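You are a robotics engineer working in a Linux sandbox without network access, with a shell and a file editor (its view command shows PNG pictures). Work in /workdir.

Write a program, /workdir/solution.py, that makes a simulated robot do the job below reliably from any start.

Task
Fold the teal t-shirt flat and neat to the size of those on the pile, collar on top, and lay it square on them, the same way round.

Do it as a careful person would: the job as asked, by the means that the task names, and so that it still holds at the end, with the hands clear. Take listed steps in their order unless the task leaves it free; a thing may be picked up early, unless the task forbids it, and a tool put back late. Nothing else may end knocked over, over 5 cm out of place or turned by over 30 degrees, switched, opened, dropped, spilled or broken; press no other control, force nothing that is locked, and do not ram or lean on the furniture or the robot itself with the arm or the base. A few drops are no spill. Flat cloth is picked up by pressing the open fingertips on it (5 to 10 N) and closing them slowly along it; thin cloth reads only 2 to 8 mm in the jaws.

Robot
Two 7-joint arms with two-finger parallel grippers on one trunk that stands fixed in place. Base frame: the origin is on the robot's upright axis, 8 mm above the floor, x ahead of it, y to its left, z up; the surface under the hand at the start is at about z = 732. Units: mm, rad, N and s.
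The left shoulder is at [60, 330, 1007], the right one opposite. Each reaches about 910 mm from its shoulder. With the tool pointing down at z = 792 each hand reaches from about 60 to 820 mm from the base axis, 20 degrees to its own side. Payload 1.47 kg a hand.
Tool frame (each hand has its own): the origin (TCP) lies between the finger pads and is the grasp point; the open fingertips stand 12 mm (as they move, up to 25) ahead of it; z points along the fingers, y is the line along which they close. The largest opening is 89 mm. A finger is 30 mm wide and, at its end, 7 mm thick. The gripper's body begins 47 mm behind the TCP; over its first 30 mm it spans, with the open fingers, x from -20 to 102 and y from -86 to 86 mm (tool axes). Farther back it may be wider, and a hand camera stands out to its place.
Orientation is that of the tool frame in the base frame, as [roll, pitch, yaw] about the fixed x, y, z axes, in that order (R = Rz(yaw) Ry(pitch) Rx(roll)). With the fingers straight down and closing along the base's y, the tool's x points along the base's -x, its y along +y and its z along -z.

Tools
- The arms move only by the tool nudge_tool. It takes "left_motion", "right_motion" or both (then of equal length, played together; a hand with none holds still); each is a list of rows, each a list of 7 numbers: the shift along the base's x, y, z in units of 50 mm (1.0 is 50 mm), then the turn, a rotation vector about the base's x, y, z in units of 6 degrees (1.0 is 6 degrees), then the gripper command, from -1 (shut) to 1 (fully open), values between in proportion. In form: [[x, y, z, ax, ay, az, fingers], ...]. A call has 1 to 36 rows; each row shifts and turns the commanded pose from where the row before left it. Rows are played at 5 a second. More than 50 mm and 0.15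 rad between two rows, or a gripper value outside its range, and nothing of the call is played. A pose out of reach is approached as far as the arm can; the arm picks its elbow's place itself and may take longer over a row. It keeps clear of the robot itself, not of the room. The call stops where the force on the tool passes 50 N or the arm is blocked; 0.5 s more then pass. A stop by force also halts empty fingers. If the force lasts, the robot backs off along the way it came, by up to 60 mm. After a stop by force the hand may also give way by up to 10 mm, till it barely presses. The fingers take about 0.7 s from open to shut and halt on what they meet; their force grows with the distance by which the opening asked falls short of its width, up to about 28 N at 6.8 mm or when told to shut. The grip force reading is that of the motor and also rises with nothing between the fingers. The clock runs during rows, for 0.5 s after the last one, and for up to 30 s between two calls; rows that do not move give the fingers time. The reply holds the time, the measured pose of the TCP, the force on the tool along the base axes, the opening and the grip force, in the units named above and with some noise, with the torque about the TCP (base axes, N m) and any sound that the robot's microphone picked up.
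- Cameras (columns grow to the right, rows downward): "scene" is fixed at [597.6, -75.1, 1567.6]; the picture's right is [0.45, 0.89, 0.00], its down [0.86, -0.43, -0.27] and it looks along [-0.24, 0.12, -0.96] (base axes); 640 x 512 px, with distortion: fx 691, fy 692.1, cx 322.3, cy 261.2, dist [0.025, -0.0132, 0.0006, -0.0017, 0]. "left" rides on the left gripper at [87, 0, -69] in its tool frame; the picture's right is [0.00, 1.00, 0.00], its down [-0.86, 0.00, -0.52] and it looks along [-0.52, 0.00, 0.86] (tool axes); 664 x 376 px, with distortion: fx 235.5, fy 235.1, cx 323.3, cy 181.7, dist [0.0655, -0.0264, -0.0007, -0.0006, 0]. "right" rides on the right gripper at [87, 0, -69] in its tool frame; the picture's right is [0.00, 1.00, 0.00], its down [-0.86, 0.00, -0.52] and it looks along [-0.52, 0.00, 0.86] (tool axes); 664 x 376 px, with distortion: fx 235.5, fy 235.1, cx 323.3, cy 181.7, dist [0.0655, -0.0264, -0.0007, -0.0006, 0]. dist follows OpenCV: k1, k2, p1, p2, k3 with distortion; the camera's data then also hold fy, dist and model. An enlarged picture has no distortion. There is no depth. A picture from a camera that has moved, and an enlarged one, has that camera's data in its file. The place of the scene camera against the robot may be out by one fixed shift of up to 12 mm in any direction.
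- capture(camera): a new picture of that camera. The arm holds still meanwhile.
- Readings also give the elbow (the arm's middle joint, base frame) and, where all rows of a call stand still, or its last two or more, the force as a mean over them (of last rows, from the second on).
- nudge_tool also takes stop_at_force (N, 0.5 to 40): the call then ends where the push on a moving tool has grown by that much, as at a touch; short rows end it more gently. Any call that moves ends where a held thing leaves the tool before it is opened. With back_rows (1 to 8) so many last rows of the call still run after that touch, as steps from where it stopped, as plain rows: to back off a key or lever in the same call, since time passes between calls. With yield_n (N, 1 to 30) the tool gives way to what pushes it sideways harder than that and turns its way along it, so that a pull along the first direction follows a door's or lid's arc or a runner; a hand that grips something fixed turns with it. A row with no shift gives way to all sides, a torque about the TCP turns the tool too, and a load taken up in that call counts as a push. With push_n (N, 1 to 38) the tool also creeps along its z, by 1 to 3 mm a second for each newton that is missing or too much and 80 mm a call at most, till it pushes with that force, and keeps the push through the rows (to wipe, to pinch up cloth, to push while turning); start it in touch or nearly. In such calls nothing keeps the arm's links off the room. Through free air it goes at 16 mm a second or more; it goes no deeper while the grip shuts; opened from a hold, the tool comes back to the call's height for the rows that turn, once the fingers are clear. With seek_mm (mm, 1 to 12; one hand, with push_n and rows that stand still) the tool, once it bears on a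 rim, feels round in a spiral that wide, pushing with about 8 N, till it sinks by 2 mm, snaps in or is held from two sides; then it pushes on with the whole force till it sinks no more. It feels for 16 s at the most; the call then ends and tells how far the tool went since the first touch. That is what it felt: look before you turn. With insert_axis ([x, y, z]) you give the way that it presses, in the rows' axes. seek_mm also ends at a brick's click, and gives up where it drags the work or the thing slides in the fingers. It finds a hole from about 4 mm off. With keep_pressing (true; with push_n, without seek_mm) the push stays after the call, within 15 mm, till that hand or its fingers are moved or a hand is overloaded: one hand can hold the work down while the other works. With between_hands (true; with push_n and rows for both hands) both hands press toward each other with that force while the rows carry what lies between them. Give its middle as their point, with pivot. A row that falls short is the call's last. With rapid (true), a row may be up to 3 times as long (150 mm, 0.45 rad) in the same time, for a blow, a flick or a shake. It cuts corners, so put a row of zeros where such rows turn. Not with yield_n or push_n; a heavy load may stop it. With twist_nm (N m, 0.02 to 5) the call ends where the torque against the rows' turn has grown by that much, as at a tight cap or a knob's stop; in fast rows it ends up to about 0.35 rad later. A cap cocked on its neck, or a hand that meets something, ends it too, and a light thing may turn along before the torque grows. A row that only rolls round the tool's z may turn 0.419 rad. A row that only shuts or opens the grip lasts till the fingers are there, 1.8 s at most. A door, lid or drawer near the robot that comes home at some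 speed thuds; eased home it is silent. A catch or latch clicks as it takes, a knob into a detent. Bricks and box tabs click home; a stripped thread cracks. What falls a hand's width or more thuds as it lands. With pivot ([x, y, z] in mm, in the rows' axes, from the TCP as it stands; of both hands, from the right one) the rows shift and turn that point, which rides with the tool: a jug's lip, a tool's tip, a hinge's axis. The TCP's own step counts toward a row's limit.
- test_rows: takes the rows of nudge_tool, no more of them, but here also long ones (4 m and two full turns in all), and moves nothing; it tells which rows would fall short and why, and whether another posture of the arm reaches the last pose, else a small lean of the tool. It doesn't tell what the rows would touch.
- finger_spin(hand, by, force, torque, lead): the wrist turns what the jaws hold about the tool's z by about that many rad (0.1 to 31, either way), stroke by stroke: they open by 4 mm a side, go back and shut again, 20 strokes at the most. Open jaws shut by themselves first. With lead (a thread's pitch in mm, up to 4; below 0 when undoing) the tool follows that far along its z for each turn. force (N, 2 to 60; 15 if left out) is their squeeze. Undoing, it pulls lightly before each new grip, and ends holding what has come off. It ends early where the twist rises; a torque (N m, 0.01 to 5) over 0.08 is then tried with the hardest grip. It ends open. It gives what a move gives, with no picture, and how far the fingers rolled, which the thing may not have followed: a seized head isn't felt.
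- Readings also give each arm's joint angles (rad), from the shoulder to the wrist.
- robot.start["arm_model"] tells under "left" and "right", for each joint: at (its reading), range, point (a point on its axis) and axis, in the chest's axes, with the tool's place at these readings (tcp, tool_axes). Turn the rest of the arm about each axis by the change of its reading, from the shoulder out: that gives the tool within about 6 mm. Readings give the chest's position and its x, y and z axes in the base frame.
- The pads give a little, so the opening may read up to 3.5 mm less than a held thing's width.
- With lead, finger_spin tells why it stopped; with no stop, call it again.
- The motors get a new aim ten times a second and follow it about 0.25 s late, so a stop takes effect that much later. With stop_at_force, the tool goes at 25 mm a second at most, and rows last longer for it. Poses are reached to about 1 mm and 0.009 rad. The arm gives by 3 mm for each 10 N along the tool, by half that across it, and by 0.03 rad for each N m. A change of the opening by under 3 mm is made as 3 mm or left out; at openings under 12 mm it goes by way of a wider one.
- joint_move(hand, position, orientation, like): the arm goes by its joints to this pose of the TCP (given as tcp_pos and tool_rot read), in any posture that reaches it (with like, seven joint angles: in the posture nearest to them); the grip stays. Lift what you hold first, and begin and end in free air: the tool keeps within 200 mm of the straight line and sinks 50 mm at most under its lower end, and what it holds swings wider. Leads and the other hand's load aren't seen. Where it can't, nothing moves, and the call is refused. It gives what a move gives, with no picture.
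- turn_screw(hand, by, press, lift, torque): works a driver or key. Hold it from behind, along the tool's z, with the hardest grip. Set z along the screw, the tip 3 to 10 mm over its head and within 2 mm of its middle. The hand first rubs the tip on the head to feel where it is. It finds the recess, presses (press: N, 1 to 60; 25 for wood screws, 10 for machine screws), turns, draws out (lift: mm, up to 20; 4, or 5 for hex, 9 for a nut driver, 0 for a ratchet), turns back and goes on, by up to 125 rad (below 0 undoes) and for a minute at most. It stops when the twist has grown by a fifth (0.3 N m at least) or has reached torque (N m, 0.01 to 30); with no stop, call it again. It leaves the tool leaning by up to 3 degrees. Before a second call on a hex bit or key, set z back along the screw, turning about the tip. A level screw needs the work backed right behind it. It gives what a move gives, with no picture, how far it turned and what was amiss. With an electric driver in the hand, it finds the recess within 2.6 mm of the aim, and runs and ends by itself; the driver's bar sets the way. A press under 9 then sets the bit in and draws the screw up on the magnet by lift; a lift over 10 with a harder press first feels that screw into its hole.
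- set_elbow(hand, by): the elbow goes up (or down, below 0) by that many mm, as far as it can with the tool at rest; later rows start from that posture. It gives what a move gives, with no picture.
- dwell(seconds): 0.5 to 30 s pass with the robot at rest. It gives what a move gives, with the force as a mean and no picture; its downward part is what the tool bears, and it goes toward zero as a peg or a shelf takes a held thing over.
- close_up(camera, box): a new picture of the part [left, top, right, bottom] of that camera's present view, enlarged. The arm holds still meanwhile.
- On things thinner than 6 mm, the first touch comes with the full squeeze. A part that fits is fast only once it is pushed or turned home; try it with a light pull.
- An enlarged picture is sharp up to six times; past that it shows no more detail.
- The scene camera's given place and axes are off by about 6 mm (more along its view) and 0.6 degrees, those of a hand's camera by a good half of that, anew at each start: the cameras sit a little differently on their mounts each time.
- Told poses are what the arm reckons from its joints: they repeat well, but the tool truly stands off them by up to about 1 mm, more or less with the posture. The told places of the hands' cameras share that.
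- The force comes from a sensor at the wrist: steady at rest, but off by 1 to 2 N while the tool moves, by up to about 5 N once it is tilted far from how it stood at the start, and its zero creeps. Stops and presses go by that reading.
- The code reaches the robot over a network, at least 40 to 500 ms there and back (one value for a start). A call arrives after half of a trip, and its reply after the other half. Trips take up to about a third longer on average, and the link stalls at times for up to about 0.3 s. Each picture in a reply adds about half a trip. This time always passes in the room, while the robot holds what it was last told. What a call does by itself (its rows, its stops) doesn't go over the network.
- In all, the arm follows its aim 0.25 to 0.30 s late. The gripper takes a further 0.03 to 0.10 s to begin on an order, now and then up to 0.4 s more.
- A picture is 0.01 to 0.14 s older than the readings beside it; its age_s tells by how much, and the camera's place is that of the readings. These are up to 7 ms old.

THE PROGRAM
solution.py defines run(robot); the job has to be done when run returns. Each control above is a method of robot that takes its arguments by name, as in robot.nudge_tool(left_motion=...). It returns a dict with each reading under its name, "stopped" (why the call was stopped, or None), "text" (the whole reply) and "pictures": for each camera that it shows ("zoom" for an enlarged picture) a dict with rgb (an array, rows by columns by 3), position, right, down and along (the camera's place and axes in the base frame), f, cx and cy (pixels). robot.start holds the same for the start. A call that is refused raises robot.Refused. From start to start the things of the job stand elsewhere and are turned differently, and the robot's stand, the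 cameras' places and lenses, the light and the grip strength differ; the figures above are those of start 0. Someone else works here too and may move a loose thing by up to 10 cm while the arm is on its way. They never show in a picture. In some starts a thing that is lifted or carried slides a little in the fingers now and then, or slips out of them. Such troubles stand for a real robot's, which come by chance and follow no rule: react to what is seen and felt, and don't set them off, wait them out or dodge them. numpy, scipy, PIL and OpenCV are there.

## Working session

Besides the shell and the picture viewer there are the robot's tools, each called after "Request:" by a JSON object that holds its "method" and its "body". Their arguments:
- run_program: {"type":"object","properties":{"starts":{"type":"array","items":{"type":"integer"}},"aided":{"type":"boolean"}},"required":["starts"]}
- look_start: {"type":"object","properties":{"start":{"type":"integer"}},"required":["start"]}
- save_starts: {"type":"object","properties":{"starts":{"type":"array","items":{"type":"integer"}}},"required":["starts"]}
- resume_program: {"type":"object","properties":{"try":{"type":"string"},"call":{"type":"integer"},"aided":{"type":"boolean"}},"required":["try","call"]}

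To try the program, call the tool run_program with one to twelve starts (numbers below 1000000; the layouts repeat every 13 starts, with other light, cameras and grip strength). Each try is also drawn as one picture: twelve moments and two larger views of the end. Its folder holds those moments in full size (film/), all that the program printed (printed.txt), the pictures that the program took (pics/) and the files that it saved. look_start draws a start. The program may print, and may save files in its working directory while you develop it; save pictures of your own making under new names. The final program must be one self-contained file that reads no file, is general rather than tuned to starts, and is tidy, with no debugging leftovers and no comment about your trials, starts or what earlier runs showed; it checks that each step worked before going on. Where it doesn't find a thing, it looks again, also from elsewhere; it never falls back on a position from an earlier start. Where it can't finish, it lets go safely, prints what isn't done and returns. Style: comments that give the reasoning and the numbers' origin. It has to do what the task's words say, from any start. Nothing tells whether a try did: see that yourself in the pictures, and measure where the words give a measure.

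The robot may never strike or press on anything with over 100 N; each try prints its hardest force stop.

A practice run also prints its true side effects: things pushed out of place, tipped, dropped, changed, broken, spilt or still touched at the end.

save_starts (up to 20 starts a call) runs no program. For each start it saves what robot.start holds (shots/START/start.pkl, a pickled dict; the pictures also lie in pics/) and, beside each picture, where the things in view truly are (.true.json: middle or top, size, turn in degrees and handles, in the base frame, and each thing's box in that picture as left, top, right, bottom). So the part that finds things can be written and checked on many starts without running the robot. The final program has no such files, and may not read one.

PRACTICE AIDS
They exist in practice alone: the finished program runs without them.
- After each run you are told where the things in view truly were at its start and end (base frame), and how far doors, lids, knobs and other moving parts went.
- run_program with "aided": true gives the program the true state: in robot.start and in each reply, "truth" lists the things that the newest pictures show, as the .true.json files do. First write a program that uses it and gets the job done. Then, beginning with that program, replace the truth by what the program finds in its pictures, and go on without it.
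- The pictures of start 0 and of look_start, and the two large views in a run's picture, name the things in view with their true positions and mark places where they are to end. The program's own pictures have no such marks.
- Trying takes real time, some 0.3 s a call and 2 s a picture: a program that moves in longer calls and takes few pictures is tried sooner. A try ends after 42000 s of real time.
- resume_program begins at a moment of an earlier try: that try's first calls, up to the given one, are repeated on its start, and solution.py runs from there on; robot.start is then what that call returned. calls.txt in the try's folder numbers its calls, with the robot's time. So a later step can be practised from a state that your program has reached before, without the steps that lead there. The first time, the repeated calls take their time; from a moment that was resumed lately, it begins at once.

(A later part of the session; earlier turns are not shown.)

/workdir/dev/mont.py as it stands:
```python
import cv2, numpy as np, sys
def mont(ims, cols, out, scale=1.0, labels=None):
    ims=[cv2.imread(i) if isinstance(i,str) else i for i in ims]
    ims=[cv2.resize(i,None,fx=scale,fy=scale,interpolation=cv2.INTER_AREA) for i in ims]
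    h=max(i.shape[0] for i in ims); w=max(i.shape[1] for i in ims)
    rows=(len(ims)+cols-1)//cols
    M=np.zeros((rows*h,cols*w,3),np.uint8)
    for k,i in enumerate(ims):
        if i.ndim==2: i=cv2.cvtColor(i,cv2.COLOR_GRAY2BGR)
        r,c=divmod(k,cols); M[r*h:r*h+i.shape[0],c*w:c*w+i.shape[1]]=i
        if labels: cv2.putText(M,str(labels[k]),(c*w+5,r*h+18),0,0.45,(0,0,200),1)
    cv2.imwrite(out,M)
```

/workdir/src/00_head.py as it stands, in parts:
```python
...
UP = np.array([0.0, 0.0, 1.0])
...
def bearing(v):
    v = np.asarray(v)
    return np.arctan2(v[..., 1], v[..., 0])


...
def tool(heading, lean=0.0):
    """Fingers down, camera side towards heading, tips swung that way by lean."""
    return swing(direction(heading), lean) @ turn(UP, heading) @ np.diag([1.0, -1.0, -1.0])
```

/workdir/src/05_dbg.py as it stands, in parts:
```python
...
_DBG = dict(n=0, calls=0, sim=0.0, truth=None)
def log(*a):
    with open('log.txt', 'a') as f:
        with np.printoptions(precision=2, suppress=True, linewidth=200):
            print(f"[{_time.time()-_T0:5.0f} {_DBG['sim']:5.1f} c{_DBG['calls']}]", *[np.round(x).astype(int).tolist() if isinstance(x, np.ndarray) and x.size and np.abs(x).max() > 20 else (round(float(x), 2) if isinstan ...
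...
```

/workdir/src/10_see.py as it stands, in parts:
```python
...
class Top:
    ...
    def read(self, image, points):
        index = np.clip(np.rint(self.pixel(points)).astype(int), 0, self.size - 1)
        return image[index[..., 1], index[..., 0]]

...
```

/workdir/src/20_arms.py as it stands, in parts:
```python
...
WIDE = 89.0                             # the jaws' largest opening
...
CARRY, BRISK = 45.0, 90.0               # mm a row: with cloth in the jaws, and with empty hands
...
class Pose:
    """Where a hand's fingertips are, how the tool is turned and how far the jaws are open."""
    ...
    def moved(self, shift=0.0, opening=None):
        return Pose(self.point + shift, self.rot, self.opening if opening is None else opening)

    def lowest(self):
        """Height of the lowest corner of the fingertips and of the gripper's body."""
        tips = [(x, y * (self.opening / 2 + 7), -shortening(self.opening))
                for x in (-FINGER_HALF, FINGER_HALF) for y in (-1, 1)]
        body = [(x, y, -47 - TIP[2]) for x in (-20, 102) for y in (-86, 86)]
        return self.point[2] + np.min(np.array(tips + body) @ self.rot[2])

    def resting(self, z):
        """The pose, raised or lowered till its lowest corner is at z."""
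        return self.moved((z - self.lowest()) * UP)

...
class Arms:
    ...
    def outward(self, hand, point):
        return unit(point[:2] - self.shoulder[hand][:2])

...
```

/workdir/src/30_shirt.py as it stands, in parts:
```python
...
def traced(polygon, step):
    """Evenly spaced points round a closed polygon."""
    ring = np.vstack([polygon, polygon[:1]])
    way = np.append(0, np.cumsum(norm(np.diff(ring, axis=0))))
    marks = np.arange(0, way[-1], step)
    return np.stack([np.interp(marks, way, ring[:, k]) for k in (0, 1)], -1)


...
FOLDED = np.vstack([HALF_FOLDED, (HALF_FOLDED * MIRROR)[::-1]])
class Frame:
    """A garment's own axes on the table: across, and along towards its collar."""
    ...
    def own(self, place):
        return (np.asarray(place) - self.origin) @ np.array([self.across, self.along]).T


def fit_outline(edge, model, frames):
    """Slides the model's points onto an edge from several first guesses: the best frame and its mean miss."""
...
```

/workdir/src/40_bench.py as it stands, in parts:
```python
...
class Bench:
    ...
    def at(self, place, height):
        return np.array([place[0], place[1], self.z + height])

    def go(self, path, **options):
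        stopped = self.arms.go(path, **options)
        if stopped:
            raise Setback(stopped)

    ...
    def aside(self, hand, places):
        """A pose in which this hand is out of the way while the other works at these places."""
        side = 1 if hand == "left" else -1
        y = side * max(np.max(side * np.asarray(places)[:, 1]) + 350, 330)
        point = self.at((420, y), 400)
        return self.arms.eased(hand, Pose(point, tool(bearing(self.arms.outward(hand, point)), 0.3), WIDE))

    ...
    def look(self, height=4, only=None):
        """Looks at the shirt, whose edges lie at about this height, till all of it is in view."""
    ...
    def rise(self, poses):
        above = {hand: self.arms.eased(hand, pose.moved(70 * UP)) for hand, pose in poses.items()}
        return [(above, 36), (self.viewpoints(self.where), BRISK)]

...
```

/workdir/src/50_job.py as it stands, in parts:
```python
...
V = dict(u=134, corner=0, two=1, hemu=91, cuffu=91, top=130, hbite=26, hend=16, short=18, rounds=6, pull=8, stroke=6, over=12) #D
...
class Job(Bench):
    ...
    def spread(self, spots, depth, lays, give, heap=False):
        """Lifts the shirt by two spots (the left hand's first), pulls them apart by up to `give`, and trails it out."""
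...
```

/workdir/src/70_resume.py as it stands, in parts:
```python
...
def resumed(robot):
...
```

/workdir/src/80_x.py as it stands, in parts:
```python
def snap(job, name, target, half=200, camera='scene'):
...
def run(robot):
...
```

Request:
{"method": "run_program", "body": {"starts": [0,1,3,4,5,6,7,8,9,11,12,13], "aided": true}}

```text
start 0: the program ran to its end; ended at 148 s after 66 calls; force stops 0; side effects: none; picture: runs/018_start0/film.png
truly, at the start (base frame, mm): teal t-shirt middle [540.0, 31.0, 758.0], its own corners (two of the hem, then the upper outer ends) [[553.0, 16.0, 734.0], [552.0, 83.0, 734.0], [550.0, 125.0, 738.0], [562.0, -66.0, 733.0]], the middle of its top edge [597.0, 131.0, 734.0], 24% lying open; folded orange t-shirt middle [463.0, -245.0, 764.0], turned -102.0 degrees; folded white t-shirt middle [472.0, -248.0, 742.0], turned -104.0 degrees
truly, at the end (base frame, mm): teal t-shirt middle [504.0, 176.0, 738.0], its own corners (two of the hem, then the upper outer ends) [[663.0, 386.0, 739.0], [738.0, 96.0, 738.0], [473.0, -87.0, 741.0], [403.0, 318.0, 733.0]], the middle of its top edge [345.0, 120.0, 733.0], 85% lying open
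Not done: the left hand has no cloth

start 1: the program ran to its end; ended at 224 s after 93 calls; force stops 0; side effects: none; picture: runs/018_start1/film.png
truly, at the start (base frame, mm): teal t-shirt middle [583.0, -67.0, 766.0], its own corners (two of the hem, then the upper outer ends) [[602.0, -67.0, 742.0], [549.0, -26.0, 742.0], [516.0, 0.0, 746.0], [671.0, -112.0, 741.0]], the middle of its top edge [541.0, 40.0, 742.0], 24% lying open; folded orange t-shirt middle [546.0, -301.0, 772.0], turned -60.0 degrees; folded white t-shirt middle [552.0, -295.0, 751.0], turned -62.0 degrees
truly, at the end (base frame, mm): teal t-shirt middle [648.0, 135.0, 746.0], its own corners (two of the hem, then the upper outer ends) [[455.0, -36.0, 742.0], [429.0, 270.0, 748.0], [740.0, 319.0, 771.0], [729.0, -94.0, 752.0]], the middle of its top edge [674.0, 154.0, 746.0], 72% lying open
Not done: the shirt would not lie flat

start 3: the program ran to its end; ended at 211 s after 98 calls; force stops 0; side effects: none; picture: runs/018_start3/film.png
truly, at the start (base frame, mm): teal t-shirt middle [378.0, -57.0, 769.0], its own corners (two of the hem, then the upper outer ends) [[396.0, -63.0, 745.0], [360.0, -7.0, 745.0], [337.0, 29.0, 749.0], [446.0, -128.0, 744.0]], the middle of its top edge [374.0, 58.0, 745.0], 24% lying open; folded orange t-shirt middle [446.0, -394.0, 775.0], turned -98.0 degrees; folded white t-shirt middle [456.0, -397.0, 753.0], turned -101.0 degrees
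truly, at the end (base frame, mm): teal t-shirt middle [572.0, -20.0, 749.0], its own corners (two of the hem, then the upper outer ends) [[386.0, -186.0, 745.0], [374.0, 121.0, 755.0], [632.0, 219.0, 751.0], [643.0, -209.0, 762.0]], the middle of its top edge [571.0, -24.0, 750.0], 69% lying open; folded orange t-shirt middle [446.0, -394.0, 775.0], turned -98.0 degrees
Not done: the shirt would not lie flat

start 4: the program ran to its end; ended at 263 s after 92 calls; force stops 0; side effects: none; picture: runs/018_start4/film.png
truly, at the start (base frame, mm): teal t-shirt middle [581.0, 59.0, 761.0], its own corners (two of the hem, then the upper outer ends) [[600.0, 58.0, 737.0], [549.0, 102.0, 737.0], [517.0, 129.0, 741.0], [667.0, 10.0, 737.0]], the middle of its top edge [544.0, 168.0, 737.0], 24% lying open; folded orange t-shirt middle [639.0, -298.0, 767.0], turned -101.0 degrees
truly, at the end (base frame, mm): teal t-shirt middle [677.0, 84.0, 742.0], its own corners (two of the hem, then the upper outer ends) [[451.0, -35.0, 737.0], [503.0, 258.0, 737.0], [763.0, 297.0, 743.0], [805.0, -99.0, 745.0]], the middle of its top edge [700.0, 48.0, 742.0], 71% lying open
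Not done: the shirt would not lie flat

start 5: the program ran to its end; ended at 204 s after 120 calls; force stops 0; side effects: none; picture: runs/018_start5/film.png
truly, at the start (base frame, mm): teal t-shirt middle [573.0, -106.0, 757.0], its own corners (two of the hem, then the upper outer ends) [[589.0, -116.0, 732.0], [568.0, -53.0, 732.0], [554.0, -13.0, 736.0], [622.0, -192.0, 732.0]], the middle of its top edge [597.0, 6.0, 733.0], 24% lying open; folded orange t-shirt middle [534.0, -350.0, 762.0], turned -83.0 degrees; folded white t-shirt middle [545.0, -343.0, 741.0], turned -85.0 degrees
truly, at the end (base frame, mm): teal t-shirt middle [525.0, -349.0, 790.0], its own corners (two of the hem, then the upper outer ends) [[613.0, -294.0, 783.0], [613.0, -379.0, 786.0], [500.0, -411.0, 803.0], [505.0, -374.0, 794.0]], the middle of its top edge [636.0, -329.0, 774.0], 26% lying open; folded orange t-shirt middle [534.0, -350.0, 762.0], turned -83.0 degrees; folded white t-shirt middle [545.0, -343.0, 741.0], turned -85.0 degrees

start 6: the program ran to its end; ended at 222 s after 97 calls; force stops 0; side effects: none; picture: runs/018_start6/film.png
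truly, at the start (base frame, mm): teal t-shirt middle [510.0, -10.0, 762.0], its own corners (two of the hem, then the upper outer ends) [[528.0, -14.0, 737.0], [487.0, 38.0, 737.0], [460.0, 71.0, 741.0], [585.0, -74.0, 737.0]], the middle of its top edge [494.0, 104.0, 737.0], 24% lying open; folded orange t-shirt middle [471.0, -217.0, 767.0], turned -106.0 degrees; folded white t-shirt middle [480.0, -214.0, 746.0], turned -108.0 degrees
truly, at the end (base frame, mm): teal t-shirt middle [621.0, 129.0, 743.0], its own corners (two of the hem, then the upper outer ends) [[384.0, 28.0, 740.0], [464.0, 289.0, 737.0], [697.0, 313.0, 741.0], [638.0, -94.0, 743.0]], the middle of its top edge [717.0, 157.0, 747.0], 73% lying open; folded orange t-shirt middle [471.0, -217.0, 767.0], turned -106.0 degrees; folded white t-shirt middle [480.0, -214.0, 746.0], turned -108.0 degrees
Not done: the shirt would not lie flat

start 7: the program ran to its end; ended at 229 s after 100 calls; force stops 0; side effects: none; picture: runs/018_start7/film.png
truly, at the start (base frame, mm): teal t-shirt middle [517.0, -64.0, 771.0], its own corners (two of the hem, then the upper outer ends) [[534.0, -74.0, 747.0], [510.0, -11.0, 747.0], [495.0, 28.0, 751.0], [570.0, -148.0, 746.0]], the middle of its top edge [537.0, 49.0, 747.0], 24% lying open; folded orange t-shirt middle [613.0, -346.0, 777.0], turned -68.0 degrees; folded white t-shirt middle [621.0, -339.0, 756.0], turned -70.0 degrees
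truly, at the end (base frame, mm): teal t-shirt middle [628.0, 105.0, 751.0], its own corners (two of the hem, then the upper outer ends) [[429.0, -48.0, 747.0], [435.0, 267.0, 747.0], [709.0, 343.0, 747.0], [718.0, -136.0, 747.0]], the middle of its top edge [627.0, 100.0, 752.0], 72% lying open
Not done: the shirt would not lie flat

start 8: the program ran to its end; ended at 252 s after 93 calls; force stops 0; side effects: none; picture: runs/018_start8/film.png
truly, at the start (base frame, mm): teal t-shirt middle [640.0, 20.0, 759.0], its own corners (two of the hem, then the upper outer ends) [[655.0, 9.0, 735.0], [638.0, 73.0, 735.0], [626.0, 114.0, 739.0], [684.0, -69.0, 735.0]], the middle of its top edge [670.0, 131.0, 735.0], 24% lying open; folded orange t-shirt middle [712.0, -269.0, 765.0], turned -72.0 degrees; folded white t-shirt middle [721.0, -257.0, 744.0], turned -75.0 degrees
truly, at the end (base frame, mm): teal t-shirt middle [837.0, 87.0, 743.0], its own corners (two of the hem, then the upper outer ends) [[624.0, -45.0, 735.0], [691.0, 220.0, 735.0], [871.0, 205.0, 757.0], [898.0, -63.0, 754.0]], the middle of its top edge [894.0, 127.0, 741.0], 64% lying open; folded orange t-shirt middle [712.0, -269.0, 765.0], turned -72.0 degrees; folded white t-shirt middle [721.0, -257.0, 744.0], turned -75.0 degrees
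Not done: the shirt would not lie flat

start 9: the program ran to its end; ended at 209 s after 96 calls; force stops 0; side effects: none; picture: runs/018_start9/film.png
truly, at the start (base frame, mm): teal t-shirt middle [586.0, 18.0, 761.0], its own corners (two of the hem, then the upper outer ends) [[605.0, 16.0, 736.0], [557.0, 63.0, 736.0], [527.0, 92.0, 740.0], [669.0, -36.0, 736.0]], the middle of its top edge [556.0, 129.0, 736.0], 24% lying open; folded orange t-shirt middle [541.0, -379.0, 766.0], turned -70.0 degrees; folded white t-shirt middle [549.0, -371.0, 745.0], turned -73.0 degrees
truly, at the end (base frame, mm): teal t-shirt middle [656.0, 38.0, 741.0], its own corners (two of the hem, then the upper outer ends) [[479.0, -135.0, 737.0], [445.0, 117.0, 736.0], [692.0, 268.0, 739.0], [750.0, -169.0, 753.0]], the middle of its top edge [722.0, 89.0, 741.0], 77% lying open
Not done: the shirt would not lie flat

start 11: the program ran to its end; ended at 267 s after 92 calls; force stops 0; side effects: none; picture: runs/018_start11/film.png
truly, at the start (base frame, mm): teal t-shirt middle [516.0, 141.0, 769.0], its own corners (two of the hem, then the upper outer ends) [[535.0, 140.0, 745.0], [486.0, 186.0, 745.0], [455.0, 214.0, 749.0], [599.0, 89.0, 744.0]], the middle of its top edge [484.0, 252.0, 745.0], 24% lying open; folded orange t-shirt middle [533.0, -142.0, 775.0], turned -79.0 degrees; folded white t-shirt middle [544.0, -131.0, 753.0], turned -81.0 degrees
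truly, at the end (base frame, mm): teal t-shirt middle [621.0, 261.0, 752.0], its own corners (two of the hem, then the upper outer ends) [[657.0, 25.0, 767.0], [607.0, 254.0, 745.0], [641.0, 483.0, 764.0], [444.0, 156.0, 748.0]], the middle of its top edge [545.0, 391.0, 745.0], 50% lying open; folded orange t-shirt middle [533.0, -142.0, 775.0], turned -79.0 degrees
Not done: the shirt would not lie flat

start 12: the program ran to its end; ended at 211 s after 97 calls; force stops 0; side effects: none; picture: runs/018_start12/film.png
truly, at the start (base frame, mm): teal t-shirt middle [543.0, 49.0, 770.0], its own corners (two of the hem, then the upper outer ends) [[555.0, 35.0, 745.0], [551.0, 101.0, 746.0], [547.0, 143.0, 750.0], [569.0, -47.0, 745.0]], the middle of its top edge [594.0, 152.0, 746.0], 24% lying open; folded orange t-shirt middle [557.0, -343.0, 775.0], turned -83.0 degrees; folded white t-shirt middle [568.0, -331.0, 754.0], turned -85.0 degrees
truly, at the end (base frame, mm): teal t-shirt middle [666.0, 86.0, 750.0], its own corners (two of the hem, then the upper outer ends) [[481.0, -78.0, 746.0], [470.0, 235.0, 750.0], [743.0, 316.0, 745.0], [730.0, -157.0, 753.0]], the middle of its top edge [650.0, 83.0, 750.0], 69% lying open
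Not done: the shirt would not lie flat

start 13: the program ran to its end; ended at 216 s after 94 calls; force stops 0; side effects: none; picture: runs/018_start13/film.png
truly, at the start (base frame, mm): teal t-shirt middle [408.0, -256.0, 776.0], its own corners (two of the hem, then the upper outer ends) [[420.0, -271.0, 751.0], [419.0, -204.0, 751.0], [418.0, -162.0, 755.0], [429.0, -353.0, 751.0]], the middle of its top edge [464.0, -156.0, 751.0], 24% lying open; folded orange t-shirt middle [330.0, -532.0, 781.0], turned -102.0 degrees; folded white t-shirt middle [339.0, -535.0, 760.0], turned -104.0 degrees
truly, at the end (base frame, mm): teal t-shirt middle [580.0, -25.0, 756.0], its own corners (two of the hem, then the upper outer ends) [[368.0, -183.0, 751.0], [383.0, 129.0, 752.0], [729.0, 133.0, 760.0], [722.0, -188.0, 771.0]], the middle of its top edge [617.0, -18.0, 756.0], 72% lying open
Not done: the shirt would not lie flat
```

```bash
cd /workdir; cat dev/sheet.py; ls runs/018_start1 runs/018_start5; python3 dev/sheet.py 018 'v0[2-9]' 0.28 0,1,3,4,5,6 8
```

```text
import sys,glob,re,os; sys.path.insert(0,'dev')
from mont import *
# sheet.py RUN pattern scale [starts] : one row per start
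run,pat,scale=sys.argv[1],sys.argv[2],float(sys.argv[3])
dirs=sorted(glob.glob(f'runs/{run}_*'),key=lambda d:int(re.findall(r'start(\d+)',d)[0]))
if len(sys.argv)>4 and sys.argv[4]!='-': dirs=[d for d in dirs if re.findall(r'start(\d+)',d)[0] in sys.argv[4].split(',')]
cols=int(sys.argv[5]) if len(sys.argv)>5 else 0
half=int(os.environ.get('HALF',170))
def crop(f):
    im=cv2.imread(f); b,g,r=cv2.split(im.astype(float)); m=((np.minimum(b,g)-r)/(np.maximum(b,g)+8)>0.3)&(g>50)
    c=np.argwhere(m); c=((np.percentile(c,1,0)+np.percentile(c,99,0))/2).astype(int) if len(c) else np.array(im.shape[:2])//2
    im=cv2.copyMakeBorder(im,half,half,half,half,0); return im[c[0]:c[0]+2*half,c[1]:c[1]+2*half]
rows=[[f for f in sorted(glob.glob(d+'/v*.jpg')) if re.search(pat,os.path.basename(f))] for d in dirs]
n=max(map(len,rows)); ims=[];lab=[]
for d,r in zip(dirs,rows):
    for k in range(len(r) if cols else n):
        ims.append(crop(r[k]) if k<len(r) else np.zeros((10,10,3),np.uint8)); lab.append(re.findall(r'start(\d+)',d)[0]+' '+os.path.basename(r[k])[1:-4] if k<len(r) else '')
mont(ims,cols or n,'view/o.png',scale,lab)
runs/018_start1:
calls.txt
film
film.png
log.txt
pics
printed.txt
s02.pkl
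s03.pkl
s04.pkl
s05.pkl
s06.pkl
s07.pkl
s08.pkl
s09.pkl
solution.py
v01_table.jpg
v02_heap.jpg
v03_corners.jpg
v04_corners.jpg
v05_corners.jpg
v06_corners.jpg
v07_corners.jpg
v08_corners.jpg
v09_corners.jpg
z02_heap.jpg
z03_corners.jpg
z04_corners.jpg
z05_corners.jpg
z06_corners.jpg
z07_corners.jpg
z08_corners.jpg
z09_corners.jpg

runs/018_start5:
calls.txt
film
film.png
log.txt
pics
printed.txt
s02.pkl
s03.pkl
s04.pkl
s05.pkl
s06.pkl
s07.pkl
s08.pkl
s09.pkl
s10.pkl
s11.pkl
solution.py
v01_table.jpg
v02_heap.jpg
v03_corners.jpg
v04_corners.jpg
v05_shoulders.jpg
v06_shoulders.jpg
v07_pulled.jpg
v08_side1.jpg
v09_side-1.jpg
v10_half.jpg
v11_placed.jpg
z02_heap.jpg
z03_corners.jpg
z04_corners.jpg
z05_shoulders.jpg
z06_shoulders.jpg
z07_pulled.jpg
z08_side1.jpg
z09_side-1.jpg
z10_half.jpg
z10_xliftleft.jpg
z10_xliftright.jpg
z10_xoverleft.jpg
z10_xoverright.jpg
z11_placed.jpg
z11_xside.jpg
```

View /workdir/view/o.png

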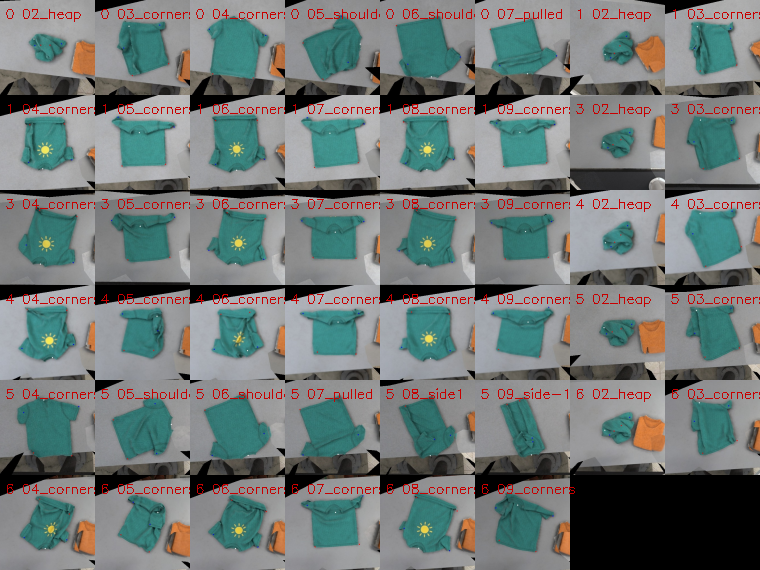

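```bash
cd /workdir && cat dev/z.py; python3 dev/sheet.py 018 'v0[3-6]' 0.75 0,1,3,5 4
```

```text
import sys,glob,re,os; sys.path.insert(0,'/workdir/dev')
from mont import *
# z.py 'run dir glob' regex scale cols
fs=[f for d in sorted(glob.glob('/workdir/runs/'+sys.argv[1]),key=lambda d:(d.split('/')[-1][:3],int(re.findall(r'start(\d+)',d)[0]))) for f in sorted(glob.glob(d+'/z*.jpg')) if re.search(sys.argv[2],os.path.basename(f))]
mont(fs,int(sys.argv[4]),'/workdir/view/o.png',float(sys.argv[3]),[f.split('/')[-2].replace('start','')+' '+os.path.basename(f)[1:-4] for f in fs])
```

View /workdir/view/o.png

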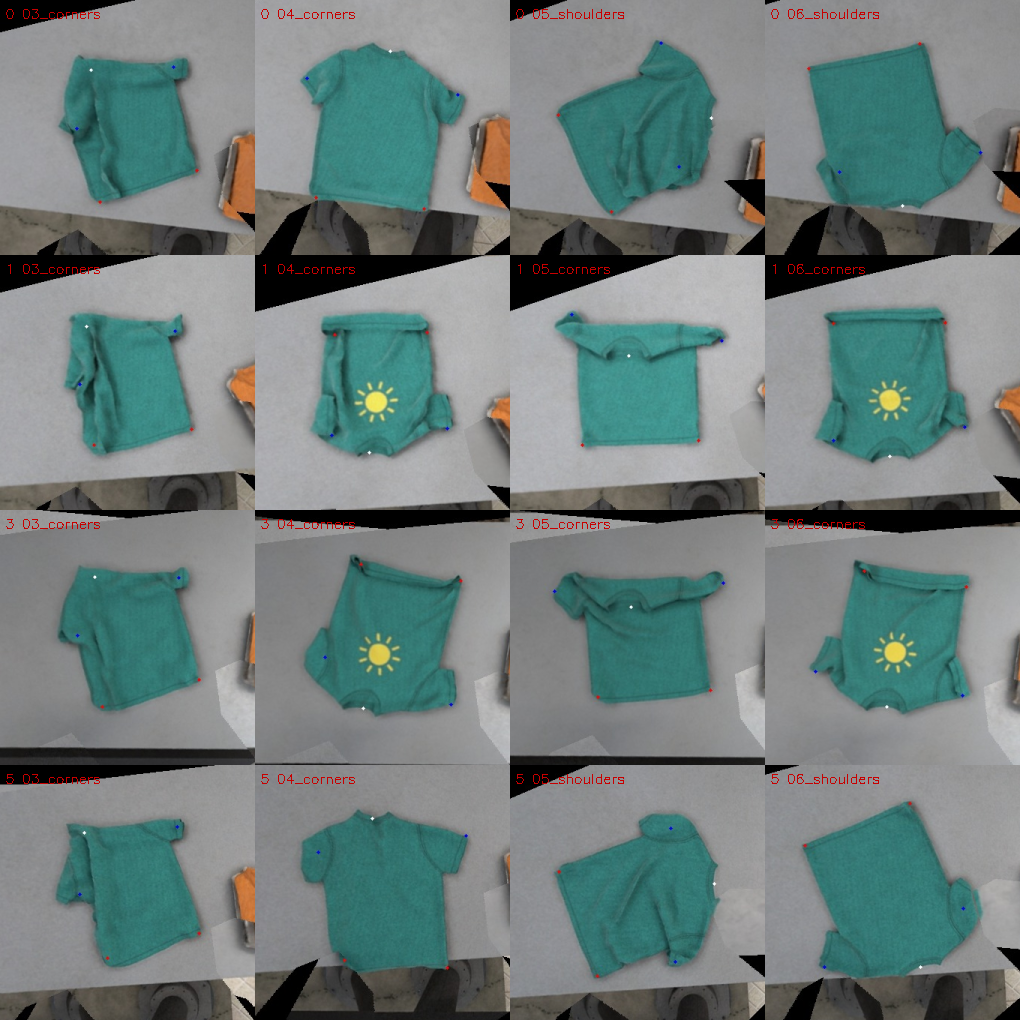

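```bash
cd /workdir && python3 dev/z.py '018_start5' 'z(06|07|08|09|10|11)' 0.42 4; grep -E "flat\?|abreast|span|pull|widths|half |packet|placed \[|setback" runs/018_start5/log.txt | grep -v -E "truth|look" | cut -c1-150; cat src/80_x.py dev/resume.py dev/bx.sh; grep -c setback runs/018_*/log.txt
```

```text
[    0   0.0 c0] variant {'u': 134, 'corner': 0, 'two': 1, 'hemu': 91, 'cuffu': 91, 'top': 130, 'hbite': 26, 'hend': 16, 'short': 18, 'rounds': 7, 'pu
[   35  27.0 c17] flat? 22.82 8.93 -inf
[  809  52.6 c24] span 280.28
[  928  60.7 c28] flat? 16.09 9.3 172.61
[ 1131  76.5 c35] span 247.45
[ 1229  84.4 c39] flat? 6.46 5.0 208.48
[ 1229  84.4 c39] abreast -0.99 face -1
[ 1381  97.0 c43] span 282.53
[ 1477 104.3 c47] flat? 7.05 3.3 192.7
[ 1477 104.3 c47] abreast -0.07 face -1
[ 1594 116.1 c66] span 278.66
[ 1669 131.0 c73] flat? 2.88 2.7 208.09
[ 1669 131.0 c73] pull [array([243., 308.]), array([-206.,  264.])] [array([1.  , 0.03]), array([-0.93, -0.37])]
[ 1764 139.8 c79] pulled 8.27 9.08 134688.0
[ 1860 150.7 c86] widths [[94, 94, 88, 89, 86], [152, 155, 158, 211, 160]]
[ 1983 162.6 c93] widths [[94, 95, 95, 104, 93], [88, 93, 93, 85, 86]]
[ 1983 162.6 c93] half 411.34 0 [array([ 63., 395.]), array([-76., 399.])]
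[ 2127 179.8 c103] packet 219.45 189.0 194.55 [-1, 188] -12.19 4.47
[ 2450 200.2 c116] placed [-108, -97] [97, 110]

def snap(job, name, target, half=200, camera='scene'):
    p = job.robot.capture(camera=camera); note(p); p = p['pictures'][camera]
    c = project(p, np.array([target]))[0]; r = half * p['f'] / norm(target - p['position']); h, w = p['rgb'].shape[:2]
    box = [int(v) for v in (max(c[0]-1.3*r,0), max(c[1]-r,0), min(c[0]+1.3*r,w-1), min(c[1]+r,h-1))]
    if box[2] - box[0] > 20 and box[3] - box[1] > 20: p = job.robot.close_up(camera=camera, box=box); note(p); p = p['pictures']['zoom']
    _DBG['n'] += 1
    cv2.imwrite(f"z{_DBG['n']:02d}_{name}.jpg", p['rgb'][..., ::-1])
    log('truth', name, {k: v for k, v in (_DBG['truth'] or {}).items() if k not in ('name', 'box')})

def run(robot):
    self = resumed(robot); arms = self.arms
    _DBG['name'] = 'packet'
    sight = self.look(10)
    packet, miss = fit_outline(sight.edge, traced(FOLDED, 5), [Frame(sight.centre, np.pi)])
    goal = Frame(self.pile.origin, self.pile.angle + np.pi)
    fold = -sight.reach(packet, (0, -1), -60, 60)
    length = np.ptp(packet.own(sight.edge)[:, 1])
    end = min(sight.reach(packet, (0, 1), s * 78 - 4, s * 78 + 4) for s in (1, -1))
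    hold = end - V['back']; drop = hold - fold
    edges = [sight.edge_along(packet.place((side * 50, hold)), side * packet.across) for side in (1, -1)]
    middle = packet.own(np.mean(edges, 0))[0]
    log('packet', miss, np.degrees(packet.angle), fold, end, length, [packet.own(e).round() for e in edges])
    spots = [self.edge_grips(edge, -side * packet.across, V['cbite'][side < 0], 0.4, rake=V['rake']) for side, edge in zip((1, -1), edges)]
    twist = wrap(goal.angle - packet.angle); H = self.pile_height

    def route(_, grip):
        u = packet.own(grip.place)[0] - middle; u += 3 * np.sign(u)
        steps = [(packet.place((u + middle, fold + drop * np.cos(a) + 25 * np.sin(a))), 10 + drop * np.sin(a), STRAIGHT) for a in (0.15, 0.6, 1.1)]
        for share in (0, 0.33, 0.66, 1):
            frame = Frame(packet.place((middle, fold + 20)) * (1 - share) + goal.place((0, -LENGTH / 2 - 15)) * share, packet.angle + twist * share)
            steps.append((frame.place((u, 0)), drop + H + 35, turn(UP, twist * share)))
        steps += [(goal.place((u, -length / 2 + drop * np.cos(a) - 20 * np.sin(a))), H + 14 + (drop - 25) * np.sin(a), turn(UP, twist)) for a in (1.57, 1.1, 0.7, 0.35, 0.12, 0)]
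        return steps

    grips, poses = self.choose(spots, route)
    self.pinch(grips, poses, layers=V['layers'])
    self.go([(step, 35) for step in poses[:2]])
    snap(self, 'lift', arms.aim['left'].point - 60 * UP, 150, 'left')
    self.go([(step, 40) for step in poses[2:8]] + [(poses[7], 40)] * 2)
    self.go([(step, 30) for step in poses[8:]])
    snap(self, 'down', arms.aim['left'].point, 150, 'left')
    self.where = self.pile.origin
    legs = [self.release({hand: poses[-1][hand]}, 34 * unit(poses[-1][hand].point[:2] - poses[-1][OTHER[hand]].point[:2]), 30) for hand in HANDS]
    self.go([({**a[0], **b[0]}, a[1]) for a, b in zip(*legs)])
    _DBG['name'] = 'placed'
    sight = self.look(self.pile_height + 10, 'right')
    own = self.pile.own(sight.edge)
    log('placed', own.min(0), own.max(0))
    side_view(self, 'right')
"""resume.py TRY:NN[:key=value...] ... : writes src/70_resume.py, which restores the job's state at those records."""
import sys,pickle,numpy as np,re
states=[]
for a in sys.argv[1:]:
    t,n,*kv=a.split(':'); s=pickle.load(open(f'/workdir/runs/{t}/s{int(n):02d}.pkl','rb'))
    tm=float([l for l in open(f'/workdir/runs/{t}/calls.txt') if l.split()[0]==str(s['call'])][0].split()[1])
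    states.append(dict(time=tm,z=float(s['z']),table=np.round(s['table']).tolist(),pile=(np.round(s['pile'][0],1).tolist(),float(s['pile'][1])),pile_height=float(s['pile_height']),hands=s['hands'],where=np.round(s['where']).tolist(),
        shirt=s.get('shirt'),V={k:eval(v) for k,v in (x.split('=') for x in kv)}))
    print(t,s['name'],'call',s['call'],'time',tm)
arm=open('/workdir/old/src_v3/59_xlib.py').readline()
open('/workdir/src/70_resume.py','w').write(f'''

{arm}STATES = {states!r}
def resumed(robot):
    robot.start.setdefault('arm_model', ARM)
    s = min(STATES, key=lambda s: abs(s['time'] - robot.start['time'])); V.update(s['V']); log('variant', V)
    job = Job(robot); job.z = s['z']; job.arms.floor = job.z + 110; job.where = np.array(s['where']); job.hands = s['hands']
    job.plan = plan = Top(job.where, 900, 5.0); job.table_edge = np.array(s['table']); job.on_table = plan.depth(plan.fill(job.table_edge))
    job.pile = Frame(*s['pile']); job.pile_height = s['pile_height']; job.off_pile = -plan.depth(plan.fill(job.pile.place(FOLDED))); job.placer = 'right'
    if s['shirt']: job.shirt = Frame(*s['shirt'])
    return job
''')
cd /workdir; python3 dev/resume.py "$@"; dev/build.sh 00_head.py 05_dbg.py 10_see.py 20_arms.py 30_shirt.py 40_bench.py 50_job.py 70_resume.py 80_x.py
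runs/018_start0/log.txt:0
runs/018_start1/log.txt:0
runs/018_start11/log.txt:0
runs/018_start12/log.txt:0
runs/018_start13/log.txt:0
runs/018_start3/log.txt:0
runs/018_start4/log.txt:0
runs/018_start5/log.txt:0
runs/018_start6/log.txt:0
runs/018_start7/log.txt:0
runs/018_start8/log.txt:0
runs/018_start9/log.txt:0
```

View /workdir/view/o.png

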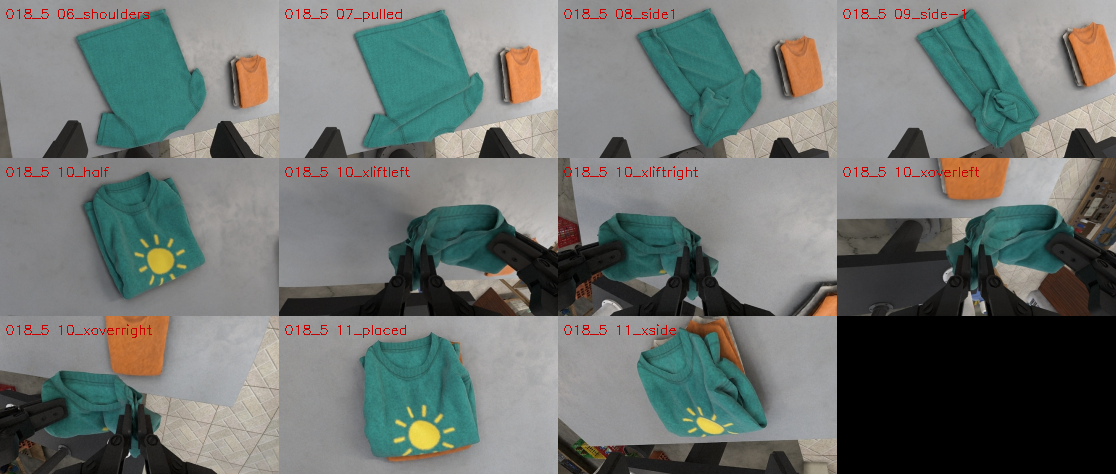

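```bash
cd /workdir && ls runs/015_start9/ | tr '\n' ' '; HALF=150 python3 dev/sheet.py 015 'shoulders|side-1|half' 0.55 - 8; for s in 0 1 3 4 5 6 7 8 9 10 11 12 13; do grep -h variant runs/015_start$s/log.txt 2>/dev/null | cut -c25-120 | sed "s/^/$s /"; done
```

```text
calls.txt film film.png log.txt pics printed.txt s02.pkl s03.pkl s04.pkl s05.pkl s06.pkl s07.pkl s08.pkl s09.pkl s10.pkl solution.py v01_table.jpg v02_heap.jpg v03_tips.jpg v04_hem.jpg v05_shoulders.jpg v06_side1.jpg v07_side-1.jpg v08_half.jpg v09_packet.jpg v10_placed.jpg z02_heap.jpg z03_tips.jpg z04_hem.jpg z05_shoulders.jpg z06_side1.jpg z07_midleft.jpg z07_midright.jpg z07_side-1.jpg z08_half.jpg z09_packet.jpg z10_placed.jpg z10_xside.jpg 0  {'u': 105, 'jiggle': 0, 'two': 1, 'hemu': 86, 'top': 70, 'hbite': 28, 'htilt': 0.0, 'hend': 16,
1  {'u': 122, 'jiggle': 0, 'two': 1, 'hemu': 86, 'top': 120, 'hbite': 28, 'htilt': 0.0, 'hend': 16
3  {'u': 138, 'jiggle': 0, 'two': 1, 'hemu': 86, 'top': 170, 'hbite': 28, 'htilt': 0.0, 'hend': 16
4  {'u': 105, 'jiggle': 1, 'two': 0, 'hemu': 86, 'top': 120, 'hbite': 28, 'htilt': 0.0, 'hend': 16
5  {'u': 122, 'jiggle': 1, 'two': 1, 'hemu': 86, 'top': 170, 'hbite': 28, 'htilt': 0.0, 'hend': 16
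6  {'u': 138, 'jiggle': 1, 'two': 1, 'hemu': 86, 'top': 70, 'hbite': 28, 'htilt': 0.0, 'hend': 16,
7  {'u': 105, 'jiggle': 0, 'two': 1, 'hemu': 86, 'top': 170, 'hbite': 28, 'htilt': 0.0, 'hend': 16
8  {'u': 122, 'jiggle': 0, 'two': 0, 'hemu': 86, 'top': 70, 'hbite': 28, 'htilt': 0.0, 'hend': 16,
9  {'u': 138, 'jiggle': 0, 'two': 1, 'hemu': 86, 'top': 120, 'hbite': 28, 'htilt': 0.0, 'hend': 16
10  {'u': 105, 'jiggle': 1, 'two': 1, 'hemu': 86, 'top': 70, 'hbite': 28, 'htilt': 0.0, 'hend': 16,
11  {'u': 122, 'jiggle': 1, 'two': 1, 'hemu': 86, 'top': 120, 'hbite': 28, 'htilt': 0.0, 'hend': 16
12  {'u': 138, 'jiggle': 1, 'two': 0, 'hemu': 86, 'top': 170, 'hbite': 28, 'htilt': 0.0, 'hend': 16
```

View /workdir/view/o.png

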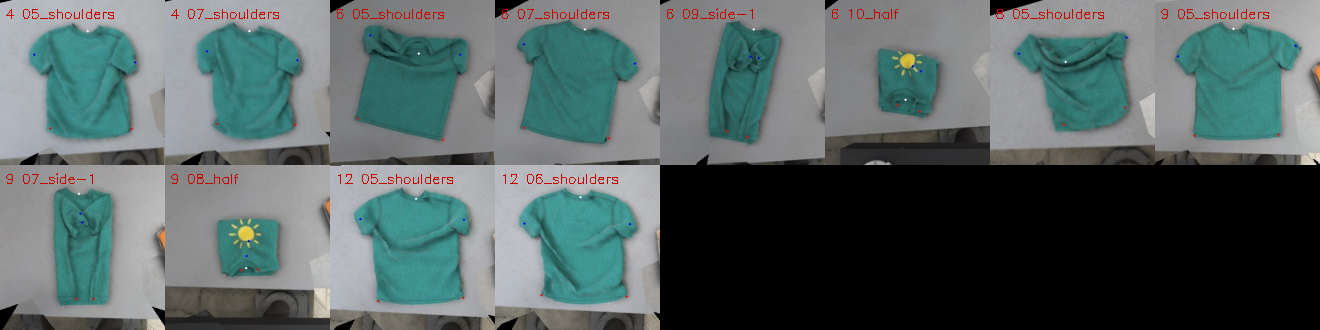

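```bash
cd /workdir
mkdir -p old/src_v4 && cp src/*.py old/src_v4/ && python3 - <<'E'
s=open('src/80_x.py').read()
s=s[:s.index('def run(robot):')]+'''def run(robot):
    self = resumed(robot); arms = self.arms
    def measure(angle):
        sight = self.look(10)
        packet, miss = fit_outline(sight.edge, traced(FOLDED, 5), [Frame(sight.centre, angle + d) for d in (-0.5, 0, 0.5)])
        log('packet', packet.origin, np.degrees(packet.angle), miss, np.ptp(packet.own(sight.edge), axis=0))
        return sight, packet
    _DBG['name'] = 'packet'
    sight, packet = measure(np.pi)
    for force, by in V['spins']:
        hand = 'right'
        out = bearing(arms.outward(hand, sight.centre))
        h0 = out - by / 2
        pose = Pose(self.at(sight.centre, 0), tool(h0), WIDE).resting(self.z + 55)
        self.go([({hand: pose.moved(80 * UP), 'left': self.aside('left', [sight.centre])}, BRISK), ({hand: pose}, 30)])
        arms.go([({hand: pose.resting(self.z + 2)}, 5)], stop_at_force=force)
        p = arms.aim[hand]; log('pressed', p.lowest() - self.z)
        self.go([({hand: Pose(p.point, tool(h0 + by * k / 4), WIDE)}, 30) for k in range(1, 5)])
        snap(self, 'spun', p.point, 170, hand)
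        self.go(self.rise({hand: arms.aim[hand]}))
        sight, packet = measure(packet.angle + by)
'''
open('src/80_x.py','w').write(s)
E
bash dev/bx.sh "015_start9:09:spins=[(3,1.57),(7,1.57),(4,-3.1)]"; cat dev/t_x.py | head -20; cd /tmp && python3 /workdir/dev/t_x.py 015_start9:09 p; tail -3 /tmp/log.txt | cut -c1-200
```

```text
015_start9 packet call 90 time 152.9
1407 solution.py
import sys,re; sys.path.insert(0,'/workdir/dev'); from mock import *
t,n=sys.argv[1].split(':'); s=pickle.load(open(f'/workdir/runs/{t}/s{int(n):02d}.pkl','rb'))
k=int(re.findall(r'start(\d+)',t)[0]); m=Mock(k if k<20 else k%13)
top=S.Top(s['origin']+450,450,2.0); mask=np.unpackbits(s['mask'])[:450*450].reshape(450,450)>0
m.shirt=[top.outline(mask)]; m.placed=[m.pile*0.9+0.1*m.pile.mean(0)] if len(sys.argv)>2 else []
m.start['time']=[float(l.split()[1]) for l in open(f'/workdir/runs/{t}/calls.txt') if l.split()[0]==str(s['call'])][0]
S.run(m)
[    0  28.6 c30] look packet 41032.0 0.0 True
[    0  28.6 c30] truth packet {'centre': [586.0, 18.0, 761.0], 'corners': [[469.0, 23.0, 740.0], [546.0, -75.0, 766.0], [705.0, -45.0, 742.0], [590.0, 132.0, 743.0]], 'top_z': 808.0, 'own_corners': [
[    0  28.6 c31] packet [435, 5] 184.2 8.37 [218, 210]
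```

```bash
cd /workdir && bash dev/bx.sh "015_start9:08:spins=[(3,1.57),(7,1.57),(4,-3.1)]"
```

```text
015_start9 half call 79 time 143.1
1407 solution.py
```

Request:
{"method": "resume_program", "body": {"try": "015_start9", "call": 79, "aided": true}}

```text
start 9: the program ran to its end; ended at 194 s after 33 calls; force stops 0; side effects: none; picture: runs/019_start9/film.png
truly, at the start (base frame, mm): teal t-shirt middle [586.0, 18.0, 761.0], its own corners (two of the hem, then the upper outer ends) [[605.0, 16.0, 736.0], [557.0, 63.0, 736.0], [527.0, 92.0, 740.0], [669.0, -36.0, 736.0]], the middle of its top edge [556.0, 129.0, 736.0], 24% lying open; folded orange t-shirt middle [541.0, -379.0, 766.0], turned -70.0 degrees; folded white t-shirt middle [549.0, -371.0, 745.0], turned -73.0 degrees
truly, at the end (base frame, mm): teal t-shirt middle [459.0, -2.0, 747.0], its own corners (two of the hem, then the upper outer ends) [[373.0, -45.0, 745.0], [369.0, 18.0, 751.0], [475.0, -5.0, 740.0], [419.0, 0.0, 747.0]], the middle of its top edge [374.0, 9.0, 741.0], 29% lying open
```

```bash
cd /workdir; cat dev/last.sh; d=$(ls -d runs/019*); grep -E "packet \[|pressed|!|  r " $d/log.txt | cut -c1-130; python3 dev/z.py '019*' . 0.45 4
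```

```text
cd /workdir; d=$(ls -d runs/0* | tail -1); echo $d
python3 dev/z.py $(basename $d) "${1:-.}" ${2:-0.8} ${3:-2}
cut -c1-200 $d/log.txt | grep -vE "truth"; grep truth $d/log.txt | tail -1
[    2 143.1 c3] packet [434, 10] 180.05 10.09 [214, 200]
[    4 146.2 c4]   r 7 [448, 5, 778] w 88.8 F [-0.1  0.   0. ] q [ 0.6  0.4  0.1  2.1 -0.1  0.7  0.8]
[   25 149.2 c5]   r 11 [449, 5, 733] w 88.8 F [-0.3  0.   2.3] q [ 0.6  0.5  0.1  2.1 -0.1  0.6  0.9] SHORT [0.96 0.25 7.98] 0.0
[   25 149.2 c5]    ! stopped in row 11 (right hand): the force on the tool changed by as much as was asked
[   25 149.2 c5] pressed 9.89
[   62 152.4 c6]   r 12 [449, 5, 732] w 88.8 F [-0.2  0.2  2.8] q [ 0.3  0.5  0.4  2.1 -0.4  0.6 -0.5]
[   80 155.2 c9]   r 8 [377, -166, 1133] w 88.8 F [-0.3 -0.1  0.4] q [-0.  -1.   0.2  2.5  0.6  1.1 -0.3]
[   82 155.2 c12] packet [449, -6] -89.68 7.55 [213, 210]
[   84 158.7 c13]   r 7 [450, 2, 776] w 88.8 F [-0.1 -0.1  0.4] q [-0.1  0.6  0.8  2.  -0.6  0.8  1.2]
[  102 161.8 c14]   r 11 [451, 2, 729] w 88.8 F [-0.6 -0.2  3.2] q [-0.   0.7  0.8  2.  -0.7  0.7  1.2]
[  102 161.8 c14]    ! stopped in row 11 (right hand): the force on the tool changed by as much as was asked
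[  102 161.8 c14] pressed 6.13
[  137 164.9 c15]   r 12 [450, 2, 729] w 88.8 F [0.2 0.2 2.7] q [-0.2  0.8  1.   2.  -0.9  0.9 -0.2]
[  158 167.8 c18]   r 8 [379, -168, 1133] w 88.8 F [ 0.  -0.3  0.3] q [-2.   1.1  2.6  2.5 -0.5  1.1  0.6]
[  164 176.5 c21]   r 1 [381, -168, 1135] w 88.8 F [0.1 0.  0.5] q [ 0.3 -0.9 -0.   2.5  0.4  1.  -0.1]
[  166 176.5 c24] packet [462, -4] 0.44 9.79 [225, 209]
[  168 180.4 c25]   r 12 [452, -3, 778] w 88.8 F [ 0.  -0.1  0.2] q [ 0.7  0.4 -0.   2.1  0.   0.7 -1.6]
[  186 183.5 c26]   r 11 [453, -2, 732] w 88.8 F [-0.3 -0.3  2.7] q [ 0.8  0.5 -0.1  2.1  0.   0.6 -1.6]
[  186 183.5 c26]    ! stopped in row 11 (right hand): the force on the tool changed by as much as was asked
[  186 183.5 c26] pressed 9.03
[  257 189.0 c27]   r 24 [452, -3, 731] w 88.8 F [ 0.2 -0.5  2.3] q [ 1.3  0.6 -0.6  2.1  0.5  0.7  1.2]
[  276 192.7 c30]   r 8 [382, -173, 1134] w 88.8 F [ 0.  -0.1  0.5] q [ 1.3 -1.2 -0.6  2.5 -0.7  1.1  0.7]
[  279 192.7 c33] packet [445, 1] 184.45 9.11 [214, 203]
```

View /workdir/view/o.png

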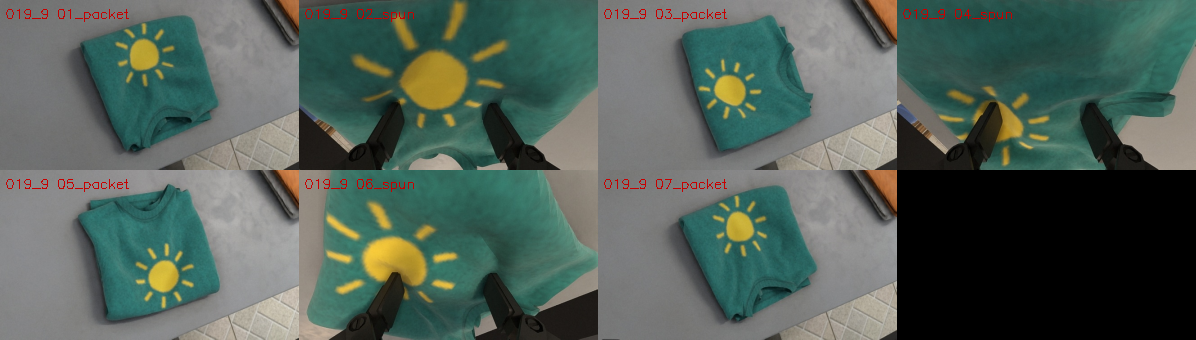

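```bash
cd /workdir; for d in runs/019_start9 runs/018_start5 runs/017*; do echo $d; grep -h "felt" $d/log.txt | cut -c18-; grep -h truth $d/log.txt | sed -E "s/.*truth ([a-z0-9-]+) .*'top_z': ([0-9.]+).*'neck'[^]]*\], (.*)/\1 \2 \3/" | cut -c1-80; done; python3 dev/sheet.py 018 'v0[34]' 0.55 4,6,7,8,9,11,12,13 8
```

```text
runs/019_start9
[    2 143.1 c2] truth packet {'centre': [449.0, 6.0, 748.0], 'corners': [[348.0
[   68 152.4 c8] truth spun {'centre': [447.0, 5.0, 747.0], 'corners': [[351.0, 
[   82 155.2 c11] truth packet {'centre': [447.0, 5.0, 747.0], 'corners': [[350.
[  143 164.9 c17] truth spun {'centre': [446.0, -2.0, 747.0], 'corners': [[344.0
[  166 176.5 c23] truth packet {'centre': [446.0, -2.0, 747.0], 'corners': [[343
[  264 189.0 c29] truth spun {'centre': [459.0, -2.0, 746.0], 'corners': [[354.0
[  278 192.7 c32] truth packet {'centre': [459.0, -2.0, 747.0], 'corners': [[353
runs/018_start5
felt 733.53 731.24
 felt 773.24 772.38
[   31  27.0 c14] truth table {'centre': [573.0, -106.0, 757.0], 'corners': [[49
[   34  27.0 c16] truth heap {'centre': [573.0, -106.0, 757.0], 'corners': [[495
[  927  60.7 c27] truth corners {'centre': [609.0, 40.0, 740.0], 'corners': [[38
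[ 1229  84.4 c38] truth corners {'centre': [532.0, 76.0, 735.0], 'corners': [[31
[ 1476 104.3 c46] truth shoulders {'centre': [567.0, 112.0, 738.0], 'corners': [
[ 1668 131.0 c72] truth shoulders {'centre': [528.0, 111.0, 735.0], 'corners': [
[ 1764 139.8 c78] truth pulled {'centre': [500.0, 68.0, 736.0], 'corners': [[328
[ 1860 150.7 c85] truth side1 {'centre': [512.0, 41.0, 738.0], 'corners': [[311.
[ 1983 162.6 c92] truth side-1 {'centre': [502.0, 69.0, 739.0], 'corners': [[307
[ 2127 179.8 c102] truth half {'centre': [613.0, 110.0, 746.0], 'corners': [[505
[ 2450 200.2 c115] truth placed {'centre': [525.0, -349.0, 790.0], 'corners': [[
runs/017_start9
[    2 143.1 c2] truth packet {'centre': [449.0, 6.0, 748.0], 'corners': [[348.0
[  122 150.4 c8] truth lift {'centre': [438.0, 7.0, 798.0], 'corners': [[361.0, 
[  337 159.0 c12] truth down {'centre': [533.0, -373.0, 793.0], 'corners': [[419
[  385 166.1 c15] truth placed {'centre': [532.0, -372.0, 793.0], 'corners': [[4
```

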